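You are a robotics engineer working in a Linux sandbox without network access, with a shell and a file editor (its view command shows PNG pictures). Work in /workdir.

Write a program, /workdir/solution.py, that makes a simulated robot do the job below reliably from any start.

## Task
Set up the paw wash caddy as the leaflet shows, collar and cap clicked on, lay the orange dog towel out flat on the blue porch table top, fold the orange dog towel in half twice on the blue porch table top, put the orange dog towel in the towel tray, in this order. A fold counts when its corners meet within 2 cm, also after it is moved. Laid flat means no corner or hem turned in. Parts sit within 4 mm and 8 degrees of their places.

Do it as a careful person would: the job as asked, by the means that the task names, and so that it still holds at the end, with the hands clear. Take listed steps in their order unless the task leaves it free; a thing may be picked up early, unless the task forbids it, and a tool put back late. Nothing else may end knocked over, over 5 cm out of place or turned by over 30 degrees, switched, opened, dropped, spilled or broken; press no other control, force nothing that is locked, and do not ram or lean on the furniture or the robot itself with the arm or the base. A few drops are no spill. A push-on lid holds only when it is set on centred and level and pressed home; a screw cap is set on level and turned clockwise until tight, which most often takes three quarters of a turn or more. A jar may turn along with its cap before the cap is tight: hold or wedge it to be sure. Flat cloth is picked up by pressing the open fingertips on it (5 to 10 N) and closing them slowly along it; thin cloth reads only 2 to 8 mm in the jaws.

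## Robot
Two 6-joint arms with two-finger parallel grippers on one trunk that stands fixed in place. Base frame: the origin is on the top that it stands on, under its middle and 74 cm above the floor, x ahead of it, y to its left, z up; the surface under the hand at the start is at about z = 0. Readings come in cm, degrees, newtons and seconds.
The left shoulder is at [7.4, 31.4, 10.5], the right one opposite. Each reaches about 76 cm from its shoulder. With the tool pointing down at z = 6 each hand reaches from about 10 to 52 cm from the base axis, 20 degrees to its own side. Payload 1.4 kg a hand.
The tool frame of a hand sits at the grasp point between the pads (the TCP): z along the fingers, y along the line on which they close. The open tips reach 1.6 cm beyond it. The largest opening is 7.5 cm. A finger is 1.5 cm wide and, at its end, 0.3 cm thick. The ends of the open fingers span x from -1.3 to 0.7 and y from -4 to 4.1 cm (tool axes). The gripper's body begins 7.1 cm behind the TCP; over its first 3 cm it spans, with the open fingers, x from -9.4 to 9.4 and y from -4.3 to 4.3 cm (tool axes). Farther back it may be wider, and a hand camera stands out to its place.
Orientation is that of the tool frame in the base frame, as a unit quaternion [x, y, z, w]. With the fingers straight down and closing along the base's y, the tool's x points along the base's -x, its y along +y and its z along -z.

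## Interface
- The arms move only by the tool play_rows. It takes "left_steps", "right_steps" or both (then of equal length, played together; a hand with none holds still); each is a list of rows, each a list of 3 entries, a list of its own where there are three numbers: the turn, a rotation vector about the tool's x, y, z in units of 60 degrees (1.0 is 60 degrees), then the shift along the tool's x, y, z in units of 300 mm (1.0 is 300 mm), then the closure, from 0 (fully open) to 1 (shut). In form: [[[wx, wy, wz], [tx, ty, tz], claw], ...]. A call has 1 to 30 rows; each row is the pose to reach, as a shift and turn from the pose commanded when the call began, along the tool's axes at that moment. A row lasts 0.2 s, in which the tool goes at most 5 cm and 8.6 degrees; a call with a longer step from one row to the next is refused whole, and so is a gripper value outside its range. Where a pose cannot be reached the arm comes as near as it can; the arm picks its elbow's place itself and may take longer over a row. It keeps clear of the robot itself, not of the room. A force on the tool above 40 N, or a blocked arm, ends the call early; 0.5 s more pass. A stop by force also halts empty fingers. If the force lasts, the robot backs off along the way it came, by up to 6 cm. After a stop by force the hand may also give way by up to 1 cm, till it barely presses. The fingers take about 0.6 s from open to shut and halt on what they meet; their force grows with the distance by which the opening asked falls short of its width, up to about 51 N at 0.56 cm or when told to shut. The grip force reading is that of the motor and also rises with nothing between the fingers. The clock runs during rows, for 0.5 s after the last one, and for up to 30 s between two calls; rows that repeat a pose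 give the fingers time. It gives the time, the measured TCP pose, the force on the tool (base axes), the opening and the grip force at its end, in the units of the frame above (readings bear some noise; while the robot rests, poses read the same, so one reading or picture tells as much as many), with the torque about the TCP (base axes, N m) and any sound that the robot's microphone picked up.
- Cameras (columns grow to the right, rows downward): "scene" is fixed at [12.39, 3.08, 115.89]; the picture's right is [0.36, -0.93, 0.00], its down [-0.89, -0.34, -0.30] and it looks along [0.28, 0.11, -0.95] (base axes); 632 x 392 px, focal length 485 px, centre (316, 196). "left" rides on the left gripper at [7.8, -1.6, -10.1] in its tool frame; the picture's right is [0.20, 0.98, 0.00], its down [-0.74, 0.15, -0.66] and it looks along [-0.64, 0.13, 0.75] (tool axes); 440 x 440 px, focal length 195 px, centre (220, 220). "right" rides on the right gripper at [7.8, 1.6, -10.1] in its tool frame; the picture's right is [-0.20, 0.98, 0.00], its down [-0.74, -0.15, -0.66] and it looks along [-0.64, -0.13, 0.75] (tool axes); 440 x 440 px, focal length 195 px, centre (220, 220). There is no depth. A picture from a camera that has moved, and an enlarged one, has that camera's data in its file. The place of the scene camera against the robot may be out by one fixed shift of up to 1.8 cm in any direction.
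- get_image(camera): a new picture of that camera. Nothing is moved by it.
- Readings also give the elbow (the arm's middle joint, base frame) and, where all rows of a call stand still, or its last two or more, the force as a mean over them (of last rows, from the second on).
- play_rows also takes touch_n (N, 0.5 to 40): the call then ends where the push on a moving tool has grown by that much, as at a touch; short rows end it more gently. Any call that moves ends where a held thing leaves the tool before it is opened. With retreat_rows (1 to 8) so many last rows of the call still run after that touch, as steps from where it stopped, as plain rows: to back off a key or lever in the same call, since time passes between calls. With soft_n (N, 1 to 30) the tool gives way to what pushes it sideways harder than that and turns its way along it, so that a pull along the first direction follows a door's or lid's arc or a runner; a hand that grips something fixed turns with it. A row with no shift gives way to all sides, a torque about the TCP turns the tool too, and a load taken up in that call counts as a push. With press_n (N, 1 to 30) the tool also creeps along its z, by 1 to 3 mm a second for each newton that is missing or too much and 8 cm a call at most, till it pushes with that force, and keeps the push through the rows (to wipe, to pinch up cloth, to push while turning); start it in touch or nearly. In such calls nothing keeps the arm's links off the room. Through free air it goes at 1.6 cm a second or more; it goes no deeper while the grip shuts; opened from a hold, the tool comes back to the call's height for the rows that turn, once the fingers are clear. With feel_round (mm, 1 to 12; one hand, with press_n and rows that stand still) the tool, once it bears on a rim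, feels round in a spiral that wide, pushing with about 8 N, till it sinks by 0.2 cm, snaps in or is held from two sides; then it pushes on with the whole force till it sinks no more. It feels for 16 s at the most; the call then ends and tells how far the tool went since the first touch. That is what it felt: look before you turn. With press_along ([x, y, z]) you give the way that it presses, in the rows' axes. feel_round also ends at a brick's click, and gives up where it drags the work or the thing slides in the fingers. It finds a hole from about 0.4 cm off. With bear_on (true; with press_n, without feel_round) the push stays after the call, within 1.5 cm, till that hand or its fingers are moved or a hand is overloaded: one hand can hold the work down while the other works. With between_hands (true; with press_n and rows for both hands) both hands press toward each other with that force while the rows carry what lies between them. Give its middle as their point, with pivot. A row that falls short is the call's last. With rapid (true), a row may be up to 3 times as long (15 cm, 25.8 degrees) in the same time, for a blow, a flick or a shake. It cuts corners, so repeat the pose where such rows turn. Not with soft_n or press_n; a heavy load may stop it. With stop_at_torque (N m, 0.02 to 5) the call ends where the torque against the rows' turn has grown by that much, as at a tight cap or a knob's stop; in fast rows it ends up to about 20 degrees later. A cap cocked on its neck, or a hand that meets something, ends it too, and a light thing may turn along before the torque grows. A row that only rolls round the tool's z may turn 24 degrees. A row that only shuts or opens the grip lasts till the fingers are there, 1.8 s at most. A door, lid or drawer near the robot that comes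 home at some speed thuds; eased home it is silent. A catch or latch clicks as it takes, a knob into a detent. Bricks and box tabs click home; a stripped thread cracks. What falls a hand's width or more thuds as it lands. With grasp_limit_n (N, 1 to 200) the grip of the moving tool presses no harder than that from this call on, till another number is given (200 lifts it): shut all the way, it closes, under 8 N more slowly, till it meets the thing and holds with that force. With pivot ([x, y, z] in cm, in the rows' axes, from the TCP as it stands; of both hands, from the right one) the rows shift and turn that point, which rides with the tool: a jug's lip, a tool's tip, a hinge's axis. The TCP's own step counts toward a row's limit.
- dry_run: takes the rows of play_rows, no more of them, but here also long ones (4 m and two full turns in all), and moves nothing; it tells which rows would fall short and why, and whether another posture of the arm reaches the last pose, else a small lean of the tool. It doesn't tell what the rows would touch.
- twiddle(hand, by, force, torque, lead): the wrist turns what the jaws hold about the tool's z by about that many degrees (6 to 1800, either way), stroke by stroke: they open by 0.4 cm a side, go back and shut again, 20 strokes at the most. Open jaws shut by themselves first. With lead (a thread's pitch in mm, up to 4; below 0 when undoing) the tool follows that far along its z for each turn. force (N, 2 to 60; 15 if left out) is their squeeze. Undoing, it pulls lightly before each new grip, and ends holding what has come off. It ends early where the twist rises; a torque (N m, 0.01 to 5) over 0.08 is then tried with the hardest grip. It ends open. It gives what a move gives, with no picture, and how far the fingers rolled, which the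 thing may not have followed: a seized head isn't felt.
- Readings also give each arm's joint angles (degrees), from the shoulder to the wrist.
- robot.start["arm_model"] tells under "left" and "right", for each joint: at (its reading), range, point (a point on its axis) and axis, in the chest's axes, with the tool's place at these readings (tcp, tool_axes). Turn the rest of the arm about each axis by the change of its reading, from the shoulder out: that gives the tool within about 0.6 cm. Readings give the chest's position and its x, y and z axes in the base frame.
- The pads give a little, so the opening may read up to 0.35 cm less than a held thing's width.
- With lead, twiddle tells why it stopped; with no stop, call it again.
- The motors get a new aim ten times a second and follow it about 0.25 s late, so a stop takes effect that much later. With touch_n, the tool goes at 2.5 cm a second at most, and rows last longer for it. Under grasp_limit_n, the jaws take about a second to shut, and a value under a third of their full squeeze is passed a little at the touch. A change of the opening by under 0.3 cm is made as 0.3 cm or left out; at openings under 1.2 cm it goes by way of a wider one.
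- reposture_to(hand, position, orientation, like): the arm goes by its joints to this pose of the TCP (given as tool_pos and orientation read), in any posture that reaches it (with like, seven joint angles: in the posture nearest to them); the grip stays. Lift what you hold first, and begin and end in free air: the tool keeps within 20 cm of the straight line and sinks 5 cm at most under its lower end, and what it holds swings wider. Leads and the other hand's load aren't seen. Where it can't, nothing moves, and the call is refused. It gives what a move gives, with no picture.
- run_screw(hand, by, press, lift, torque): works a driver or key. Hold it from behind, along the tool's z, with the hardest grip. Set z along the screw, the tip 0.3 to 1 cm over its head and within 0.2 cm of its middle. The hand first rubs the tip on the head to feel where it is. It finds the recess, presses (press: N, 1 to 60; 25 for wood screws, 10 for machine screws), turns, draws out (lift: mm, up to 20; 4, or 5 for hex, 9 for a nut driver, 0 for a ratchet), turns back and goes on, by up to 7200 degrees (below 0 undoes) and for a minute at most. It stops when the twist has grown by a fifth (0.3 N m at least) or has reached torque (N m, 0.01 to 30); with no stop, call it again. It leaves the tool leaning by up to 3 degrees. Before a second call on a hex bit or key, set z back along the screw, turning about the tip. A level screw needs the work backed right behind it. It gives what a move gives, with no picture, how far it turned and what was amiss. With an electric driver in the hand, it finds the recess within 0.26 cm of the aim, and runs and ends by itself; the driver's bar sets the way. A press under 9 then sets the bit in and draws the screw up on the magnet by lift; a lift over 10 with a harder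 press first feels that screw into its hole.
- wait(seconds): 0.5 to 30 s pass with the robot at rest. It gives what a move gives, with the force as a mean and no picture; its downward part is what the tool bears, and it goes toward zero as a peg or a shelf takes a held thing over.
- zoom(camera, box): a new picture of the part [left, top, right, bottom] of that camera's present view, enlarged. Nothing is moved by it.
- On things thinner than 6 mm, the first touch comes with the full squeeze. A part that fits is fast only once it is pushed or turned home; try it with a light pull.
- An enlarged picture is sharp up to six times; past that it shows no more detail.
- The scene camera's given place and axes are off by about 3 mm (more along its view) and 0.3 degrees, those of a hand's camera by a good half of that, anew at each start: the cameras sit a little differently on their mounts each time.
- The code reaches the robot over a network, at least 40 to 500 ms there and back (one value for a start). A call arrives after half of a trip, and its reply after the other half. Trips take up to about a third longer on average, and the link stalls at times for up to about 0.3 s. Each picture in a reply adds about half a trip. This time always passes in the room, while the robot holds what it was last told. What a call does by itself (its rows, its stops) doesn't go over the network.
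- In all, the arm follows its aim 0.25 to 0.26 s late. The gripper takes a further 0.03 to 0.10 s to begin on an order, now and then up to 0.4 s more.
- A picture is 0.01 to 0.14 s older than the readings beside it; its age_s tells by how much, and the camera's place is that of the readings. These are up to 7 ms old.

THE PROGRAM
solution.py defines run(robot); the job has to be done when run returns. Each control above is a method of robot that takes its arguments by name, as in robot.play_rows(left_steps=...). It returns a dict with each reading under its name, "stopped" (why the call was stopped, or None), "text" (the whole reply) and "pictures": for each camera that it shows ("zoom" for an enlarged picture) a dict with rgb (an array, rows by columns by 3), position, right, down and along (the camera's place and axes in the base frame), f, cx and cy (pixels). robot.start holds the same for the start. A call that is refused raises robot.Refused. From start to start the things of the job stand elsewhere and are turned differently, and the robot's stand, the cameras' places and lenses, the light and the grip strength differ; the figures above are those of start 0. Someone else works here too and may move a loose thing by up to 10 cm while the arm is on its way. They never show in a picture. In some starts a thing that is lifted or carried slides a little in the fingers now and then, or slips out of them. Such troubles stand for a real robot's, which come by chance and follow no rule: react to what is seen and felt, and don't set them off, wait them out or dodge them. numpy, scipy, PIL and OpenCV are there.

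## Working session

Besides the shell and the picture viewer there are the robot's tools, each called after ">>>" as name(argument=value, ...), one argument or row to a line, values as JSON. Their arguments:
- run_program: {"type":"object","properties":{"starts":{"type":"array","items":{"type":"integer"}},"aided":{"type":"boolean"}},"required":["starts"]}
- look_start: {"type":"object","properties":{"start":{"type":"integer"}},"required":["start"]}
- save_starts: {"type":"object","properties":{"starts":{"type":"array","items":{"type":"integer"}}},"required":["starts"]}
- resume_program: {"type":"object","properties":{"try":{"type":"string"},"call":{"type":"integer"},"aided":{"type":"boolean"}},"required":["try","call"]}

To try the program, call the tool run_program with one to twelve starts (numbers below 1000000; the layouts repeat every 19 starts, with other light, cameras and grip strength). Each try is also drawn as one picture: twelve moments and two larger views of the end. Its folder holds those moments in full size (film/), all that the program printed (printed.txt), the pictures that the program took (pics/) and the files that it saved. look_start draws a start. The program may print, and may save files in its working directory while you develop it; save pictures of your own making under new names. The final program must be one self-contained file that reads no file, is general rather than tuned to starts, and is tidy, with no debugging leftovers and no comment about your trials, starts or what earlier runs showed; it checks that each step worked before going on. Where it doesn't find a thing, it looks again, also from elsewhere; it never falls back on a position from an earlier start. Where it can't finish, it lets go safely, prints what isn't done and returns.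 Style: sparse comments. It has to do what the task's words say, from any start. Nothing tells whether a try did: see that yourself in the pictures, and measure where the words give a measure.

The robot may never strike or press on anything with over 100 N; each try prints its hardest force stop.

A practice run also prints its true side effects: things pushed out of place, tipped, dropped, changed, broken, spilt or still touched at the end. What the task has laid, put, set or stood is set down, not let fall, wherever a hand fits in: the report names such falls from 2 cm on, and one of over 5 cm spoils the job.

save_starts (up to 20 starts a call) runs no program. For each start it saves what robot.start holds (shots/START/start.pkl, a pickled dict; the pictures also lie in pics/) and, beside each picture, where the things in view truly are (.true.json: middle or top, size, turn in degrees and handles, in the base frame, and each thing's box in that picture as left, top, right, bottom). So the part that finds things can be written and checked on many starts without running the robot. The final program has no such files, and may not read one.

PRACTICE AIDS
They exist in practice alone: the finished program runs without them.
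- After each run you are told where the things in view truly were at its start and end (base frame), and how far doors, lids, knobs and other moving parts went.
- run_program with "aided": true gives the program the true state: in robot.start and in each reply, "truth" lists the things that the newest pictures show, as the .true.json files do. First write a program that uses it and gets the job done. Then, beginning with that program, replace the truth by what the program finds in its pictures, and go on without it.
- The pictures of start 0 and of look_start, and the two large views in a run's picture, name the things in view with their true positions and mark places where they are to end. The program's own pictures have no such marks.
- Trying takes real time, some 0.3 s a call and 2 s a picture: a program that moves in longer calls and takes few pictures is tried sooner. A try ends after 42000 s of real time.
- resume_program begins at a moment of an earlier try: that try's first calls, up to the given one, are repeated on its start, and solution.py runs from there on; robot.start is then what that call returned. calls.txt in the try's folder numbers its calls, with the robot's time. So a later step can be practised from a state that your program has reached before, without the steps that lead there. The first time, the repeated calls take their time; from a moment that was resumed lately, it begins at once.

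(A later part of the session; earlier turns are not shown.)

```bash
cd /workdir && cat src/g_towel.py src/p_cloth.py
```

```text
LONG, SHORT, LAYER = 41.4, 27.3, 0.6


def square_to(v):
    """The level direction a quarter turn to the left of v."""
    return np.cross(UP, v)


class Sheet:
    """The towel's outline from above, pieced together from views."""
    CELL = 0.15

    def __init__(self, xs, ys):
        self.X = np.stack(np.meshgrid(np.arange(*xs, self.CELL), np.arange(*ys, self.CELL), 0.0), -1)[:, :, 0]
        self.known = np.zeros(self.X.shape[:2], bool)
        self.red = self.known.copy()
        self.steps = np.zeros(self.known.shape, np.float32)

    def add(self, e, layers=1):
        """Fills in what this view shows of the cells that are still unknown."""
        uv = np.array([e.view.project(self.X + z * UP) for z in (0.1, LAYER * layers - 0.1)])
        new = (sample(e.free, uv).min(0) > 0.99) & ((self.X - e.view.eye) @ e.view.T[:3, 2] > 2) & ~self.known
        self.red[new] = (sample(e.maps['red'], uv).min(0) > 0.5)[new]
        shade = np.log(sample(np.float32(e.view.rgb), uv[1]) + 6).mean(2)
        self.steps[new] = ndimage.gaussian_gradient_magnitude(shade, 2)[new] / self.CELL
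        self.known |= new
        mask = cv2.morphologyEx(self.red.astype(np.uint8), cv2.MORPH_CLOSE, np.ones((5, 5)))
        contours = cv2.findContours(mask, cv2.RETR_EXTERNAL, cv2.CHAIN_APPROX_NONE)[0]
        rim = max(contours, key=cv2.contourArea, default=np.zeros((1, 1, 2), np.int32))
        mask = cv2.drawContours(0 * mask, [rim], -1, 1, -1)
        self.area = mask.sum() * self.CELL ** 2
        self.middle = self.X[mask > 0].mean(0)
        self.depth = cv2.distanceTransform(mask, cv2.DIST_L2, 5) * self.CELL
        cells = rim[::-1, 0, 1], rim[::-1, 0, 0]
        self.rim = self.X[cells]
        self.sure = ndimage.binary_erosion(self.known, iterations=3)[cells]
        return self

    def at(self, cells, P):
        return sample(cells, (P - self.X[0, 0])[..., :2] / self.CELL)

    def depth_at(self, P):
        return self.at(self.depth, P)

    def roughness(self, tip):
        """How strongly the edges of other layers show near a corner."""
        P = tip + grid((-5, 5), (-5, 5), 0.25)
        return np.percentile(np.r_[0, self.at(self.steps, P)[self.depth_at(P) > 0.9]], 95)

    def along_rim(self, ahead):
        s = np.r_[0, np.cumsum(np.linalg.norm(self.rim - np.roll(self.rim, -1, 0), axis=1))]
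        return np.stack([np.interp(s[:-1] + ahead, s[:-1], c, period=s[-1] + 1e-6) for c in self.rim.T], 1)

    def tips(self):
        """The outline's outward corners: (point, angle, whether its sides are in plain view)."""
        a, b = (unit(self.along_rim(s) - self.rim) for s in (3.0, -3.0))
        angle = np.degrees(np.arctan2(np.cross(a, b)[:, 2], (a * b).sum(1))) % 360
        sharpest = angle == ndimage.minimum_filter1d(angle, 35, mode='wrap')
        plain = ndimage.minimum_filter1d(self.sure, 15, mode='wrap')
        found = []
        for k in np.flatnonzero(sharpest & (angle < 140)):
            if all(np.linalg.norm(self.rim[k] - p) > 2 for p, _, _ in found):
                found.append((self.rim[k], angle[k], plain[k]))
        return found

    def hem(self, start, way, near, far, slack):
        """Fits a straight piece of the outline near the line from `start` along `way`: a point and a direction."""
        P = self.rim[self.sure] - start
        s, off = P @ way, P @ square_to(way)
        tangent = unit(self.along_rim(0.6) - self.along_rim(-0.6))[self.sure]
        on = (s > near) & (s < far) & (np.abs(off) < slack) & (np.abs(tangent @ way) > 0.85)
        if on.sum() * self.CELL < 1.0:
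            return None
        s, off = s[on], off[on]
        line = vec(np.median(off), 0)
        for spread in (0.5, 0.25, 0.15):
            w = 1 / (1 + ((off - line[0] - line[1] * s) / spread) ** 2)
            A = np.c_[np.ones(len(s)), s]
            line = np.linalg.solve(A.T @ (A * w[:, None]) + np.diag([0, 8.0]), A.T @ (w * off))
        return start + line[0] * square_to(way), unit(way + line[1] * square_to(way))

    def corner(self, guess, a, b, slack=1.8, reach=6.0):
        """Where the two hems meet that run from about `guess` along a and b, or None."""
        for slack in (slack, 0.7):
            hems = [self.hem(guess, way, 0.6, reach, slack) for way in (a, b)]
            if hems[0] is None or hems[1] is None:
                return None
            (p, a), (q, b) = hems
            guess = p + a * np.cross(q - p, b)[2] / np.cross(a, b)[2]
        return guess

    def box(self):
        """The least rectangle round the outline: its corners (near left, far left, far right, near right)."""
        P = cv2.boxPoints(cv2.minAreaRect(self.rim[:, :2].astype(np.float32)))
        P = np.c_[P, np.zeros(4)][np.argsort(-np.arctan2(*(P - P.mean(0)).T[::-1]))]
        ahead = [unit(P[(k + 1) % 4] - P[k])[0] for k in range(4)]
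        return np.roll(P, -np.argmax(ahead), 0)

    def corners(self):
        """The box's corners, each set where its own two hems meet, or None if one of them is missing."""
        P = self.box()
        C = [self.corner(P[k], unit(P[k - 1] - P[k]), unit(P[k - 3] - P[k]), 2.5) for k in range(4)]
        return None if any(c is None for c in C) else np.array(C)

    def is_flat(self):
        """Tells if the outline is that of the whole towel, with no corner or hem turned in."""
        C = self.corners()
        if C is None:
            return False
        lengths = np.sort(np.linalg.norm(C - np.roll(C, 1, 0), axis=1)) - [SHORT, SHORT, LONG, LONG]
        blunt = np.linalg.norm(self.rim - C[:, None], axis=2).min(1).max()
        dent = np.max(np.min([(self.rim - C[k]) @ square_to(unit(C[k - 1] - C[k])) for k in range(4)], 0))
        dbg('flat?', C[:, :2].round(1).tolist(), lengths, round(blunt, 2), round(dent, 2), round(self.area / LONG / SHORT, 3))  #DBG
        return lengths.min() > -1.7 and lengths.max() < 2 and blunt < 0.8 and dent < 1.5 and self.area > 0.96 * LONG * SHORT

    def is_folded(self, long, short):
        """Tells if the outline is a rectangle of about this size, its long sides from left to right."""
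        C = self.corners()
        if C is None:
            return False
        more = np.linalg.norm(C - np.roll(C, 1, 0), axis=1) - [long, short, long, short]
        ledge = np.sort(np.r_[np.zeros(30), self.depth[self.steps > 0.35]])[-30]
        dbg('folded?', C[:, :2].round(1).tolist(), more, round(self.area / long / short, 3), 'ledge', round(ledge, 1))  #DBG
        return more.min() > -2.5 and (more < [2.2, 1.6, 2.2, 1.6]).all() and self.area > 0.88 * long * short

    def pairs(self):
        """Pairs of corners to lift the towel by, rated: far apart is good, the ends of a long hem are best."""
        tips = [(p, np.interp(angle, [20, 40, 70, 80, 102, 112, 135], [0.4, 0.7, 0.8, 1, 1, 0.6, 0.1]) * (1 if plain else 0.6)
                 * np.interp(self.roughness(p), [0.2, 0.6], [1, 0.7])) for p, angle, plain in self.tips()]
        edges = np.float32((self.depth < 1.5) | ndimage.maximum_filter(self.steps > 0.35, 17))
        out = []
        for (p, a), (q, b) in itertools.combinations(tips, 2):
            far = np.linalg.norm(p - q)
            edge = self.at(edges, p + np.linspace(0.1, 0.9, 20)[:, None] * (q - p)).mean()
            hem = np.interp(far - LONG, [-10, -1.2, 0.8, 3], [0, 1, 1, 0]) * a * b * (0.5 + 0.5 * edge)
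            if far > 14:
                out.append((far / 10 + (a + b) / 2 + 3 * hem, p, q))
        return out

    def pinch_spot(self, tip, way, span, edge):
        """The point nearest to a corner for one fingertip such that the other, `span` along `way`, is on cloth too."""
        P = tip + grid((-8, 8), (-8, 8), 0.25)
        P = P[(self.depth_at(P + span * way) > 0.9) & (self.depth_at(P) > 1.5) & (self.depth_at(P + span / 2 * way) > 1.3)
              & (P[:, 0] + min(0, span * way[0]) > edge)]
        return P[np.linalg.norm(P + span / 2 * way - tip, axis=1).argmin()] if len(P) else None
TIP = vec(-0.3, 0, 1.6)
SPAN = 4.0
TOWEL_AREA = grid((20, 56), (-26, 22), 6, 2.0)


def tip_pose(p, R):
    """The hand's pose, turned by R, that has the lowest corners of its fingertips about p."""
    return frame(p - R @ (TIP + [np.clip(-6 * R[2, 0], -0.8, 0.8), 0, 0]), R)


def about(axis, deg):
    return turn(unit(axis) * np.radians(deg))


class Draper(Fitter):
    """Moves that handle cloth."""
    dice = np.random.default_rng(0)

    def tip(self, arm):
        T = arm.pose()
        return T[:3, 3] - tip_pose(np.zeros(3), T[:3, :3])[:3, 3]

    def leaning(self, arm, p, R, near=None):
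        """The pose with the tips at p that leans out from the turn R no more than its reach needs."""
        axis = np.cross(toward(arm.bearing(p)), UP)
        for lean in range(0, 100, 2):
            T = tip_pose(p, about(axis, lean) @ R)
            if arm.ik(T, near, margin=6) is not None:
                return T
        raise Failed(f'the {arm.side} hand cannot reach {np.round(p)}')

    def stances(self, arm, p, across, tilt, slack=20):
        """Turns of the hand for a pinch at p whose jaws close along `across`, best first: (rating, R)."""
        out = []
        for off in range(-slack, slack + 1, 10):
            for yaw in heading(across) + off + vec(90, -90):
                for pitch in (0, 8, -8, 16, -16, 24, 32, 38) if abs(wrap(yaw - arm.bearing(p))) < 115 else ():
                    R = about(np.cross(UP, toward(heading(across) + off)), tilt) @ hand_pose(p, yaw, pitch)[:3, :3]
                    q = arm.ik(tip_pose(p * [1, 1, 0], R), margin=8)
                    high = None if q is None else arm.ik(tip_pose(vec(p[0], p[1], 4), R), q, margin=4)
                    if high is not None:
                        room = self.clear(arm, [q], 4.0, ['towel'])
                        out.append((min(room, 1.5) - 3 * max(0, 0.5 - room) - 0.02 * abs(off) - 0.008 * abs(pitch)
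                                    - 0.002 * abs(q[5]), R))
        return sorted(out, key=lambda o: -o[0])

    @staticmethod
    def finger_pose(grasp, z, opening):
        """grasp: (point, turn, way). One fingertip is over that point; the other lies that way, not under the top."""
        p, R, way = grasp
        jaw = R[:, 1] * np.sign(R[:, 1] @ way) * opening
        return tip_pose(vec(p[0], p[1], max(z, -jaw[2])) + jaw / 2, R)

    def hover(self, grasps, span, z):
        for arm, (p, R, way) in grasps.items():
            self.travel(arm, arm.ik(self.leaning(arm, vec(p[0], p[1], 9) + way * span / 2, R)), 1 - span / OPEN)
        self.carry({arm: [self.finger_pose(grasp, z, span)] for arm, grasp in grasps.items()}, 2.0)

    def press_on(self, poses, force):
        self.glide({arm: [T] for arm, T in poses.items()}, 0.7)
        push = {arm: arm.strain(arm.q, self.tip(arm), -force * UP) for arm in poses}
        self.play({arm: [arm.aim + t * push[arm] for t in (0.3, 0.6, 1)] for arm in poses})

    def pinch(self, grasps, span=SPAN, force=5.0, top=0.3):
        """Presses one fingertip of each hand on the cloth and sweeps the other up to it. Gives the points pressed."""
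        self.press_on({arm: self.finger_pose(grasp, top - 0.1, span) for arm, grasp in grasps.items()}, force)
        pressed = {arm: self.tip(arm) - R[:, 1] * np.sign(R[:, 1] @ way) * span / 2 for arm, (_, R, way) in grasps.items()}
        dbg('pressed', *[np.r_[pressed[a] - grasps[a][0], a.force[2]] for a in grasps])  #DBG
        widths, sweep = np.linspace(span, 0, 5)[1:], {}
        for arm, grasp in grasps.items():
            q = [arm.ik(self.finger_pose(grasp, top, max(w, 0.5)), arm.q, 0) for w in [span, *widths]]
            sweep[arm] = [arm.aim + q[k] - q[0] for k in (1, 2, 3, 4, 4, 4, 4)]
        self.play(sweep, {arm: 1 - widths / OPEN for arm in grasps})
        dbg('shut', *[np.r_[self.tip(a) - grasps[a][0], a.opening, _STATE['reply'][a.side + '_gripper_force']] for a in grasps])  #DBG
        self.play({arm: [arm.q + t * (arm.aim - arm.q) for t in (0.5, 0, 0)] for arm in grasps}, {arm: 1 for arm in grasps})
        dbg('grip', *[a.opening for a in grasps])  #DBG
        if not all(self.has_cloth(arm) for arm in grasps):
            self.let_go({arm: grasp[2] for arm, grasp in grasps.items()}, span)
            raise Failed('the fingers missed the towel')
        return pressed

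    def snap(self, name, arms):  #DBG
        for arm in arms:  #DBG
            dbg_img(name + '_' + arm.side, self.look(arm, self.tip(arm), 4.5).rgb)  #DBG

    @staticmethod
    def has_cloth(arm):
        return arm.claw > 0.95 and arm.opening > 0.1

    def carry(self, routes, speed=2.5):
        """Moves the hands through their lists of poses, also on after a layer has slid out of a pinch."""
        first = next(iter(routes))
        holding = [arm for arm in routes if self.has_cloth(arm)]
        for attempt in range(3):
            P = np.array([T[:3, 3] for T in [first.pose()] + routes[first]])
            stopped = self.glide(routes, speed)['stopped']
            if not all(self.has_cloth(arm) for arm in holding):
                raise Failed('the towel slipped out of the fingers')
            if not stopped:
                return
            if 'left the tool' not in stopped:
                break
            far = np.linalg.norm(P - first.pose()[:3, 3], axis=1)
            leg = np.argmin(far[:-1] + far[1:] - np.linalg.norm(np.diff(P, axis=0), axis=1))
            routes = {arm: poses[leg:] for arm, poses in routes.items()}
        raise Failed(f'a hand was stopped: {stopped}')

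    def glide(self, routes, speed, openings=None):
        """Moves the hands together through their lists of poses. openings: of the jaws, row by row."""
        for arm in routes:
            if not arm.synced:
                self.sync(arm)
        paths, last = {arm: [] for arm in routes}, {arm: arm.q for arm in routes}
        for goals in zip(*routes.values()):
            legs = {arm: (arm.pose(last[arm]), T) for arm, T in zip(routes, goals)}
            n = int(max(max(far / speed, angle / 5) for far, angle in (gap(*leg) for leg in legs.values()))) + 1
            for arm, leg in legs.items():
                for t in np.arange(1, n + 1) / n:
                    last[arm] = self.line(arm, [blend(*leg, t)], 99, last[arm])[-1]
                    paths[arm].append(last[arm])
        aims = {arm: [arm.aim] + self.lead(arm, path) for arm, path in paths.items()}
        rows = {arm: [] for arm in routes}
        for k in range(1, len(aims[arm])):
            n = int(max(max(far / 4.8, angle / 8) for far, angle in
                        (gap(arm.chain(q[k - 1])[0], arm.chain(q[k])[0]) for arm, q in aims.items()))) + 1
            for arm, q in aims.items():
                rows[arm] += [q[k - 1] + (q[k] - q[k - 1]) * t / n for t in range(1, n + 1)]
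        if openings is None:
            return self.play(rows)
        return self.play({arm: r + r[-1:] * (len(openings) - len(r)) for arm, r in rows.items()},
                         {arm: 1 - openings / OPEN for arm in rows})

    def lead_through(self, routes, turns, speed=2.5):
        """routes: {arm: points for the tips}; turns: {arm: how the hand is turned, if it can be}."""
        self.carry({arm: [self.leaning(arm, p, turns[arm]) for p in points] for arm, points in routes.items()}, speed)

    def let_go(self, ways, span=SPAN):
        """Opens each hand by moving only the finger that lies its way from the other, and lifts it."""
        aside = {arm: [self.leaning(arm, self.tip(arm) + way * span / 2, arm.pose()[:3, :3])] for arm, way in ways.items()}
        self.glide(aside, span / 7.9, span * vec(0, 0.3, 0.55, 0.8, 1))
        self.lead_through({arm: [self.tip(arm) + z * UP for z in (3, 9)] for arm in ways},
                          {arm: arm.pose()[:3, :3] for arm in ways}, 2.0)

    def cloth_view(self, arm=None, at=None, pad=0.0):
        """Evidence in which whatever may hide the towel counts as unknown."""
        e = self.evidence(arm, at, pad)
        for name in self.marks if arm is None else ():
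            top = self.outline(name)
            cv2.fillConvexPoly(e.free, cv2.convexHull(e.view.project(np.vstack([top, top * [1, 1, 0]])).astype(np.int32)), 0)
        e.free = np.maximum(e.free, cv2.dilate(e.maps['red'], np.ones((3, 3))) > 0.9)
        e.free[[0, -1]], e.free[:, [0, -1]] = 0, 0
        for name in self.filled:
            e.explain(PARTS[name], self.places[name])
        return e

    def look_down_on(self, arm, p):
        over = p + 15 * UP - 3 * toward(arm.bearing(p))
        self.travel(arm, arm.ik(self.leaning(arm, over, hand_pose(p, arm.bearing(p), 0)[:3, :3])))

    def see_towel(self, layers=1, area=TOWEL_AREA):
        """The towel's outline, from the scene camera and, where that can't see it, from the hands."""
        self.park(self.arms, area)
        e = self.cloth_view(None, area, 3)
        sheet = Sheet((10, 66), (-56, 56)).add(e, layers)
        if not sheet.sure.all() or sheet.area < 100:
            sheet.add(self.cloth_view(), layers)
        for arm in self.arms:
            doubt = sheet.rim[~sheet.sure & (arm.out * sheet.rim[:, 1] > 0)]
            if len(doubt) > 10 or sheet.area < 100:
                self.look_down_on(arm, doubt.mean(0) if sheet.area > 100 else vec(34, 22 * arm.out, 0))
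                sheet.add(self.cloth_view(arm), layers)
                self.park([arm], area)
        dbg_sheet(self, sheet, e)  #DBG
        if sheet.area < 100:
            raise Failed('the towel was not found')
        return sheet
```

```bash
cd /workdir && cat src/q_spread.py src/s_run.py
```

```text
ALONG, ACROSS = vec(1, 0, 0), vec(0, 1, 0)
HANG = 30.0
THICK = 0.58


class Spreader(Draper):
    """Lays the towel out flat: again and again it is lifted by two corners, pulled taut and laid down."""

    def choose_place(self):
        """The middle of the flat towel's near hem: by the table's edge, between the caddy and the tray."""
        self.park(self.arms, TOWEL_AREA)
        X = grid((8, 34), (-20, 20), 0.25).reshape(161, -1, 3)
        t = sample(tints(self.look().rgb), self.cameras['scene'].at(self.survey.scene()).project(X)) - self.tables['scene']
        on_top = np.median(t[..., 1] - t[..., 0], 0) > -0.2
        edge = X[0, np.argmax(ndimage.minimum_filter1d(on_top, 9, origin=-4)), 0]
        between = (self.outline('caddy')[:, 1].min() + self.outline('tray')[:, 1].max()) / 2
        self.home = vec(np.clip(edge + 2.5, 19, 26), between, 0)
        dbg('edge', edge, self.home)  #DBG
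        self.posts['towel'] = (37, 0, 32, 5.5)

    def lay_route(self, outward, margin, half):
        """Where the middle between the hands passes: first where the towel is pulled taut, then down to the top."""
        if outward:
            start = vec(max(24, self.home[0] + 1.5), self.home[1], 0)
            return [start + x * ALONG + z * UP for x, z in ((8, HANG - 1), (0, 27), (1, 21), (12, 11), (22, 3), (27.5, 0.9))]
        start = self.home + 31 * ALONG
        end = self.home + margin * ALONG + max(0.0, half + 4 - LONG / 2) * ACROSS
        return [start + t * (end - start) + z * UP for t, z in ((0, HANG), (0.03, 22), (0.45, 11), (0.8, 3), (1, 0.9))]

    def apart(self, postures):
        """The least distance between the two arms at these joint angles."""
        (a, r), (b, s) = (join(self.hand(arm, q, SPAN), arm.links(q)) for arm, q in postures.items())
        return (np.linalg.norm(a[:, None] - b, axis=2) - r[:, None] - s).min()

    def can_lay(self, arm, R, outward):
        """Tells if the hand, turned by R, gets along the route and keeps clear of things at its end."""
        route = [c + arm.out * 18.5 * ACROSS for c in self.lay_route(outward, 3, 18.5)]
        if any(abs(wrap(heading(-R[:, 0]) - arm.bearing(p))) > 100 for p in route):
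            return False
        try:
            path = [arm.ik(self.leaning(arm, p, R)) for p in route[:2] + route[-2:]]
        except Failed:
            return False
        return self.clear(arm, path, 2.0, ['towel']) > 0.3

    def plan_lift(self, sheet, ends):
        """Pinches at these two corners from which the towel can be laid, or None."""
        ends = sorted(ends, key=lambda p: -p[1])
        far, v = np.linalg.norm(ends[0] - ends[1]), unit(ends[0] - ends[1])
        outward = (sheet.middle - ends[0]) @ square_to(v) > 4 and far < LONG + 2
        grasps, turns = {}, {}
        for arm, tip in zip(self.arms, ends):
            options = []
            for off in (0, 20, -20, 45, -45, 70, -70):
                way = toward(heading(arm.out * v) + off)
                p = sheet.pinch_spot(tip, way, SPAN, self.home[0] - 0.5)
                for rating, R in [] if p is None else self.stances(arm, p + SPAN / 2 * way, way, 0, 0)[:4]:
                    level = hand_pose(p, heading(-R[:, 0]) + 90 - heading(v), 0)[:3, :3]
                    if self.can_lay(arm, level, outward):
                        options.append((rating - 0.012 * abs(off) - 0.3 * np.linalg.norm(p + SPAN / 2 * way - tip), (p, R, way), level))
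                        break
                if options and max(o[0] for o in options) > 0.2:
                    break
            if not options or max(o[0] for o in options) < -2.5:
                return None
            _, grasps[arm], turns[arm] = max(options, key=lambda o: o[0])
        if self.apart({arm: arm.ik(tip_pose(p + SPAN / 2 * way, R), margin=0) for arm, (p, R, way) in grasps.items()}) < 1:
            return None
        return grasps, turns, outward

    def hang_and_lay(self, grasps, turns, outward, margin):
        """Gives how thick the cloth was in each hand."""
        left, right = self.arms
        self.hover(grasps, SPAN, 2.5)
        self.pinch(grasps)
        thickness = {arm: arm.opening for arm in self.arms}
        tips = np.array([self.tip(left), self.tip(right)])
        middle, line = tips.mean(0), tips[0] - tips[1]
        half, swing = np.hypot(*line[:2]) / 2, 90 - heading(line)
        top = self.lay_route(outward, margin, half)[0]

        def poses(stops):
            """stops: (middle, half the distance of the hands, how far their line is still to turn)."""
            return {arm: [self.leaning(arm, c + arm.out * h * toward(90 - a), about(UP, -a) @ turns[arm]) for c, h, a in stops]
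                    for arm in self.arms}

        away = max(0.0, 27 - tips[:, 0].min()) * ALONG
        lifted = middle + away + (HANG - 6) * UP
        self.carry(poses([(c, half, swing) for c in (middle + 4 * UP, middle + 0.7 * away + 14 * UP, lifted)]
                         + [(lifted + t * (top - lifted), half, (1 - t) * swing) for t in (0.33, 0.67, 1)]), 3.5)
        while half < 22:
            asked = half + 1.8
            self.carry(poses([(top, asked, 0)]), 1.0)
            half = (self.tip(left) - self.tip(right))[1] / 2
            dbg('stretch', round(asked, 1), round(half, 1), left.force[1], right.force[1], left.opening, right.opening)  #DBG
            if half < asked - 0.8:
                break
        half = min(half - 0.5, 19) if outward else half - 0.5
        self.carry(poses([(c, half, 0) for c in self.lay_route(outward, margin, half)[1:]]), 2.8)
        self.let_go({arm: about(UP, swing) @ grasps[arm][2] for arm in self.arms})
        return thickness

    def lies_ready(self, sheet):
        if not sheet.is_flat():
            return False
        near = sheet.corners()[[0, 3]] - self.home - np.outer([1, -1], LONG / 2 * ACROSS)
        return -2 < near[:, 0].min() and near[:, 0].max() < 10 and np.ptp(near[:, 0]) < 4 and np.abs(near[:, 1]).max() < 2.8

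    def withdraw(self, arm):
        """Opens a hand where it is and lifts it."""
        if not arm.synced:
            self.sync(arm)
        self.grip(arm, max(SPAN, arm.opening))
        if self.tip(arm)[2] < 8:
            self.follow(arm, [self.upward(arm, arm.q, arm.pose()[2, 3] + z) for z in (3, 6, 9)], 2.0)

    def free_hands(self):
        """Lays down what the hands still hold, well within the table, and lifts them."""
        holding = [arm for arm in self.arms if self.has_cloth(arm)]
        for arm in self.arms:
            if arm not in holding:
                self.withdraw(arm)
                self.park([arm], TOWEL_AREA)
        if not holding:
            return
        x = self.home[0] + (22 if np.mean([self.tip(arm)[0] for arm in holding]) < self.home[0] + 15 else 7)
        paths = {}
        for arm in holding:
            if not arm.synced:
                self.sync(arm)
            goal = vec(x, arm.out * np.clip(arm.out * self.tip(arm)[1], 9, 14), 0)
            R = hand_pose(goal, arm.bearing(goal), 15)[:3, :3]
            paths[arm] = self.split(arm, [arm.ik(self.leaning(arm, goal + z * UP, R)) for z in (8, 1.5)], 2.0)
        self.play(paths)
        for arm in holding:
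            self.withdraw(arm)

    def fetch(self, sheet):
        """Lifts the towel by one corner and draws it out where both hands reach it."""
        options = []
        for (tip, _, _), arm, way in itertools.product(sheet.tips(), self.arms, map(toward, range(0, 360, 45))):
            p = sheet.pinch_spot(tip, way, SPAN, self.home[0] - 0.5)
            for rating, R in [] if p is None else self.stances(arm, p + SPAN / 2 * way, way, 0, 0)[:1]:
                options.append((rating + 0.05 * np.linalg.norm(p - sheet.middle) - 0.3 * np.linalg.norm(p - tip), arm, (p, R, way)))
        if not options:
            raise Failed('the towel is out of reach')
        _, arm, grasp = max(options, key=lambda o: o[0])
        self.hover({arm: grasp}, SPAN, 2.5)
        self.pinch({arm: grasp})
        top = self.home + 26 * ALONG - 4 * arm.out * ACROSS + HANG * UP
        away = max(0.0, 27 - grasp[0][0]) * ALONG
        self.lead_through({arm: [grasp[0] + t * away + z * UP for t, z in ((0, 4), (0.7, 14), (1, HANG - 6))]}, {arm: grasp[1]}, 3.0)
        self.lead_through({arm: [top]}, {arm: hand_pose(top, arm.bearing(top), 0)[:3, :3]}, 3.0)
        self.free_hands()

    def next_lift(self, sheet, shunned, whim):
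        """Plans a lift by the best two corners in reach. shunned: spots that did no good, each with its weight."""
        pairs = [(rating + whim * self.dice.normal() - sum(w for spot, w in shunned for p in ends if np.linalg.norm(spot - p) < 5), ends)
                 for rating, *ends in sheet.pairs()]
        for rating, ends in sorted(pairs, key=lambda o: -o[0])[:10]:
            plan = self.plan_lift(sheet, ends)
            dbg('pair', round(rating, 1), *ends, np.linalg.norm(ends[0] - ends[1]), plan and ('outward' if plan[2] else 'toward'))  #DBG
            if plan:
                shunned += [(p, 0.4) for p in ends]
                return (*plan, 3 if rating > 6.5 else 5)
        return None

    def spread(self):
        shunned = []
        for attempt in range(24):
            sheet = self.see_towel()
            if self.lies_ready(sheet):
                return sheet
            dbg_keep(self, 'spread')  #DBG
            try:
                plan = self.next_lift(sheet, shunned, np.clip(0.12 * (attempt - 4), 0, 0.8))
                if plan:
                    thickness = self.hang_and_lay(*plan)
                    shunned = [(self.tip(arm) * [1, 1, 0] + arm.out * ACROSS, 0.9 if thickness[arm] > THICK else 0.25) for arm in self.arms]
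                else:
                    self.fetch(sheet)
                    shunned = []
            except Failed as why:
                print('Spreading the towel goes on after this:', why)
                dbg('FAILED', why)  #DBG
                self.free_hands()
        raise Failed('the towel does not lie flat')
STEPS = ['setting up the caddy', 'laying the towel flat', 'the first fold', 'the second fold', 'putting the towel in the tray']


def run(robot):
    worker = Folder(robot)
    try:
        worker.ready_left()
        worker.assemble()
        worker.done.append(STEPS[0])
        worker.ready_right()
        dbg_keep(worker, 'both')  #DBG
        worker.put_towel_away()
    except Failed as why:
        print('Stopped:', why)
        dbg('STOPPED', why)  #DBG
    if worker.done != STEPS:
        print('Not done:', ', '.join(step for step in STEPS if step not in worker.done))
```

```bash
cd /workdir && cat src/r_fold.py; cat /tmp/exp.py
```

```text
# For one and two layers: how far from the hem the cloth is pinned, the hand's tilt, and the opening.
SCOOPS = {1: (2.4, 17, 3.5), 2: (2.7, 20, 3.8)}
# The second fold shifts the layers against each other; the first one allows for half of that.
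STAGGER = 1.0
TAUT = 0.2
# The second fold's way, as distance from the far end and height: up over the strip, then down.
RISE, FALL = [(33, 7.9), (26, 14.4), (18, 17.4), (12, 14.9)], [(7, 11.2), (3, 7.2), (1, 4.4)]
INTO_TRAY = [(17, 18), (13, 12.5), (8, 7.5), (3, 4.2), (0, 2.2)]
PILE = 1.32
TRAY_AREA = grid((20, 56), (-48, -24), 6, 2.0)


class Folder(Spreader):
    """Folds the flat towel, near hem onto far hem and left end onto right end, and puts it away."""

    def sight_corner(self, arm, guess, a, b, layers, slack=2.5):
        """The corner whose hems run along about a and b, as a camera has it, or None."""
        size = vec(-8 - slack, 8 + slack)
        sheet = Sheet(guess[0] + size, guess[1] + size)
        sheet.red = ((sheet.X - guess) @ a > 0) & ((sheet.X - guess) @ b > 0)
        e = self.cloth_view(arm, guess + 2 * (a + b), 4 + slack)
        rim = sheet.add(e, layers).rim[sheet.sure]
        rim = rim[np.linalg.norm(rim - guess, axis=1) < slack]
        seen = sheet.corner(rim[np.argmin(rim @ (a + b))], a, b) if len(rim) else None
        dbg('corner', arm and arm.side, guess[:2], None if seen is None else (seen - guess)[:2], 'tip', arm and self.tip(arm))  #DBG
        dbg_corner(e.view, sheet, seen, 0.3 * layers, arm)  #DBG
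        return seen

    def refine(self, arm, guess, *how):
        seen = self.sight_corner(arm, guess, *how)
        return guess if seen is None else seen

    def over_hem(self, corners, inward, along, inset, layers):
        """Brings the open hands over a hem, beside its corners. Gives how they are turned."""
        depth, tilt, span = SCOOPS[layers]
        grasps = {}
        for arm, c in corners.items():
            options = self.stances(arm, c + inset * along[arm], -inward, tilt)
            if not options:
                raise Failed(f'the {arm.side} hand cannot reach the hem')
            grasps[arm] = c + depth * inward + inset * along[arm], options[0][1], -inward
        self.hover(grasps, span, 2.5 if layers == 1 else 7)
        return {arm: R for arm, (_, R, _) in grasps.items()}

    def take_hem(self, corners, inward, along, inset, layers, turns):
        """Scoops up a hem beside its corners. Gives each hold as its distances from that hem and the next."""
        depth, _, span = SCOOPS[layers]
        for arm, c in corners.items():
            for camera in (arm, None):
                corners[arm] = self.sight_corner(camera, c, inward, along[arm], layers)
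                if corners[arm] is not None:
                    break
            else:
                raise Failed('the corner of the towel is not where it was')
        grasps = {arm: (c + depth * inward + inset * along[arm], turns[arm], -inward) for arm, c in corners.items()}
        self.carry({arm: [self.finger_pose(grasp, 1.5 + layers * LAYER, span)] for arm, grasp in grasps.items()}, 2.0)
        pressed = self.pinch(grasps, span, 4.0, 0.25 * layers)
        holds = {arm: np.array([inward, along[arm]]) @ (pressed[arm] - corners[arm]) for arm in corners}
        dbg('holds', *holds.values())  #DBG
        self.snap('shut', corners)  #DBG
        dbg_state(self, 'shut', False)  #DBG
        return holds

    def drop_hem(self, arms, way, layers):
        """Lets a held hem fall that way; the fingers leave the cloth before the hand moves aside."""
        span, turns = SCOOPS[layers][2] + 0.6, {arm: arm.pose()[:3, :3] for arm in arms}
        self.snap('down', arms)  #DBG
        dbg_state(self, 'down', False)  #DBG
        self.play({arm: [arm.aim] * 2 for arm in arms}, {arm: 1 - (0.8 + 0.4 * layers) / OPEN for arm in arms})
        self.glide({arm: [self.leaning(arm, self.tip(arm) + d * way + z * UP, turns[arm]) for d, z in ((0.3, 0.7), (span / 2, 1.5))]
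                    for arm in arms}, 0.8, span * vec(0.5, 0.7, 0.85, 1))
        self.lead_through({arm: [self.tip(arm) + z * UP for z in (3, 8)] for arm in arms}, turns, 2.0)

    def place_tips(self, goals, turns, speed=1.0):
        """Brings the tips to these points and makes up for what they fall short."""
        aims = dict(goals)
        for attempt in range(2):
            self.lead_through({arm: [p] for arm, p in aims.items()}, turns, speed)
            off = {arm: goals[arm] - self.tip(arm) for arm in goals}
            dbg('placed', *off.values())  #DBG
            if max(np.linalg.norm(d[:2]) for d in off.values()) < 0.3:
                break
            aims = {arm: aims[arm] + 0.6 * np.clip(off[arm], -1, 1) for arm in goals}

    @staticmethod
    def axes(C):
        """The ways from the near side to the far one, and from the right end to the left one."""
        v = unit(C[0] + C[1] - C[2] - C[3])
        return np.cross(v, UP), v

    def fold_across(self, C):
        """Lifts the near hem till the far one has slid within easy reach, and lays it on that."""
        left, right = self.arms
        u, v = self.axes(C)
        along = {arm: -arm.out * v for arm in self.arms}
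        turns = self.over_hem({left: C[0], right: C[3]}, u, along, 2.4, 1)
        holds = self.take_hem({left: C[0], right: C[3]}, u, along, 2.4, 1, turns)
        half = (np.linalg.norm(C[0] - C[3]) - holds[left][1] - holds[right][1]) / 2 + TAUT
        middle = (self.tip(left) + self.tip(right)) / 2 * [1, 1, 0]
        stops = [middle + 3 * UP, self.home + 17.5 * UP, self.home + 13 * UP]
        self.lead_through({arm: [c + arm.out * half * v for c in stops] for arm in self.arms}, turns, 2.0)
        far = {arm: self.home + 16 * u + arm.out * LONG / 2 * v for arm in self.arms}

        def look(slack):
            for arm in self.arms:
                far[arm] = self.refine(arm, far[arm], -u, along[arm], 1, slack)

        def arc(arm, angle):
            """The tips' place on the way round the crease, from 90 degrees over it to 0 on the far hem."""
            a, b = holds[arm]
            radius, t = SHORT / 2 - a + 0.3, np.radians(angle)
            return (far[arm] + (radius * np.cos(t) - SHORT / 2) * u + (b - TAUT) * along[arm]
                    + (radius * np.sin(t) + 0.8) * UP - STAGGER * v + (0.2 - 0.4 * arm.out) * u)

        look(6.0)
        self.lead_through({arm: [arc(arm, t) for t in (90, 75, 60, 45)] for arm in self.arms}, turns, 1.5)
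        look(2.5)
        turns = {arm: about(v, SCOOPS[1][1] + 10) @ turns[arm] for arm in self.arms}
        self.lead_through({arm: [arc(arm, t) for t in (30, 15)] for arm in self.arms}, turns, 1.5)
        look(1.5)
        self.place_tips({arm: arc(arm, 0) + 0.3 * UP for arm in self.arms}, turns)
        self.drop_hem(self.arms, u, 1)

    def sight_end(self, arm, guess, u, v, slack=2.5):
        """The point of the strip's crease that is level with the far corner of its right end, or None."""
        near = self.sight_corner(arm, guess, v, u, 2, slack)
        far = None if near is None else self.sight_corner(arm, near + SHORT / 2 * u, v, -u, 2)
        return None if far is None else near + ((far - near) @ v) * v

    def fold_along(self, C):
        """Draws the strip to the left till the left hand reaches its right end, and lays the left end on that."""
        arm = self.left
        u, v = self.axes(C)
        turns = self.over_hem({arm: C[1]}, -v, {arm: -u}, 4.8, 2)
        low = self.tip(arm)
        self.lead_through({arm: [low + 7 * UP - 2 * u]}, turns)
        crease = self.refine(arm, C[0], -v, u, 2)
        self.lead_through({arm: [low]}, turns)
        a, b = self.take_hem({arm: C[1]}, -v, {arm: -u}, 4.8, 2, turns)[arm]
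        dbg('b far', b, 'crease', (self.tip(arm) - crease) @ u, 'after', (self.tip(arm) - self.refine(arm, crease, -v, u, 2)) @ u)  #DBG
        b = (self.tip(arm) - crease) @ u
        start, slide = self.tip(arm) * [1, 1, 0], max(2.5, -4 - C[2, 1])
        self.lead_through({arm: [start + 2 * v + 2 * UP, start + slide * v + 3 * UP]}, turns, 2.0)
        guess = C[3] + slide * v + 2 * u
        end = self.sight_end(None, guess, u, v, 7)
        if end is None:
            self.look_down_on(self.right, guess + SHORT / 4 * u)
            end = self.sight_end(self.right, guess, u, v, 7)
            self.park([self.right], TOWEL_AREA)
        if end is None:
            raise Failed('the end of the towel is not where it was')
        dbg_state(self, 'drag', False)  #DBG
        v = unit((self.tip(arm) - end - b * u) * [1, 1, 0])
        u = np.cross(v, UP)

        def route(steps):
            return {arm: [end + (a - 0.5 + d) * v + (b - 0.3) * u + h * UP for d, h in steps]}

        self.lead_through(route(RISE), turns, 2.0)
        seen = self.sight_end(arm, end, u, v)
        dbg_img('rise', self.look(arm).rgb)  #DBG
        end = end if seen is None or np.linalg.norm(seen - end) > 2.5 else seen
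        turns = {arm: about(u, SCOOPS[2][1] + 10) @ turns[arm]}
        self.lead_through(route(FALL), turns, 1.5)
        self.place_tips({arm: route([(0, 1.9)])[arm][0]}, turns)
        self.drop_hem([arm], -v, 2)

    def take_pile(self, p, R, u):
        """Pinches a ridge of all four layers with the right hand."""
        arm = self.right
        self.hover({arm: (p + OPEN / 2 * u, R, -u)}, OPEN, 4)
        for force in (9, 13, 17):
            self.press_on({arm: tip_pose(p + 1.7 * UP, R)}, force)
            dbg('pressed', self.tip(arm) - p, arm.force[2])  #DBG
            if self.play({arm: [arm.aim] * 10}, {arm: np.linspace(0, 1, 9)[1:]})['stopped']:
                self.sync(arm)
            self.play({arm: [arm.q + t * (arm.aim - arm.q) for t in (0.5, 0, 0)]}, {arm: 1})
            dbg('pile', self.tip(arm) - p, arm.opening, arm.force[2])  #DBG
            self.snap('shut', [arm])  #DBG
            dbg_state(self, 'shut', False)  #DBG
            if arm.opening > PILE:
                return
            self.leave_pile(p, R)
        raise Failed('the fingers missed a layer of the towel')

    def leave_pile(self, p, R):
        """Smooths the held ridge out against what lies below, and lifts the hand."""
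        arm = self.right
        self.press_on({arm: tip_pose(p + 1.7 * UP, R)}, 4)
        if self.play({arm: [arm.aim] * 9}, {arm: np.linspace(0.8, 0, 8)})['stopped']:
            self.withdraw(arm)
        self.lead_through({arm: [p + 4.5 * UP]}, {arm: R}, 1.5)

    def stow(self, C):
        """Takes the folded towel by its corners, turns it a quarter and draws it down into the tray."""
        arm = self.right
        if self.moved('tray'):
            self.fence_tray()
        u, v = self.axes(C)
        p = (C[2] + C[3]) / 2 + 3.5 * v + 1.5 * u
        options = [R for _, R in self.stances(arm, p, u, 0, 0) if R[:, 0] @ v < 0]
        if not options:
            raise Failed('the folded towel is out of reach')
        R = options[0]
        self.take_pile(p, R, u)
        tray = self.place('tray')
        w = tray[:3, 0] * np.sign(tray[0, 0])
        swing = wrap(heading(w) - heading(v))
        goal = tray[:3, 3] * [1, 1, 0] + (3.5 - LONG / 4) * w + 1.5 * about(UP, swing) @ u
        a, b = p + 6 * v + 21 * UP, goal + 16 * w + 21 * UP
        self.lead_through({arm: [p + v + 4 * UP, a]}, {arm: R}, 1.5)
        dbg_state(self, 'hang', False)  #DBG
        self.carry({arm: [self.leaning(arm, a + t * (b - a), about(UP, t * swing) @ R) for t in (0.25, 0.5, 0.75, 1)]}, 2.0)
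        R = about(UP, swing) @ R
        self.lead_through({arm: [goal + d * w + h * UP for d, h in INTO_TRAY]}, {arm: R}, 1.2)
        dbg_state(self, 'down', False)  #DBG
        self.leave_pile(goal + 0.4 * UP, R)
        self.lead_through({arm: [goal + 11 * UP]}, {arm: R}, 1.5)

    def is_stowed(self):
        sheet = self.see_towel(4, TRAY_AREA)
        inside = np.abs(apply(inv(self.place('tray')), sheet.rim)[:, :2]) < Tray.half
        dbg('stowed?', inside.all(1).mean(), sheet.area, sheet.box()[:, :2].round(1).tolist())  #DBG
        return inside.all(1).mean() > 0.9 and sheet.area < 1.3 * LONG * SHORT / 4

    def put_towel_away(self):
        """Takes the towel through its steps; where one has not worked, it goes on from what then lies there."""
        self.choose_place()
        folds = 0
        for attempt in range(12):
            sheet = self.see_towel(2 ** folds) if folds else None
            dbg_state(self, ('flat', 'half', 'quarter')[folds])  #DBG
            if folds == 2 and not sheet.is_folded(LONG / 2, SHORT / 2):
                folds, sheet = 1, self.see_towel(2)
            if folds == 1 and not sheet.is_folded(LONG, SHORT / 2):
                folds = 0
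            if folds == 0:
                sheet = self.spread()
            self.done[1:] = STEPS[1:2 + folds]
            dbg_keep(self, ('flat', 'half', 'quarter')[folds])  #DBG
            try:
                (self.fold_across, self.fold_along, self.stow)[folds](sheet.corners())
                if folds == 2 and self.is_stowed():
                    dbg_state(self, 'tray')  #DBG
                    self.done.append(STEPS[4])
                    return
                folds = min(2, folds + 1)
            except Failed as why:
                print('Folding the towel goes on after this:', why)
                dbg('FAILED', why)  #DBG
                self.free_hands()
        raise Failed('the towel did not stay folded')
def cycle(w):
    try:
        C=w.spread().corners(); dbg_state(w,'flat'); dbg_keep(w,'flat')
        w.fold_across(C)
        s=w.see_towel(2); dbg_state(w,'half'); dbg_keep(w,'half')
        if not s.is_folded(LONG,SHORT/2): return
        w.fold_along(s.corners())
        s=w.see_towel(4); dbg_state(w,'quarter'); dbg_keep(w,'quarter')
        s.is_folded(LONG/2,SHORT/2)
    except Failed as why:
        dbg('FAILED',why); w.free_hands()
def run(robot):
    w=Folder(robot)
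    try:
        w.ready_left(); w.assemble(); w.done.append(STEPS[0]); w.ready_right()
        dbg_keep(w,'both')
        w.choose_place()
        for k in range(2): cycle(w)
        w.put_towel_away()
    except Failed as why:
        print('Stopped:',why); dbg('STOPPED',why)
```

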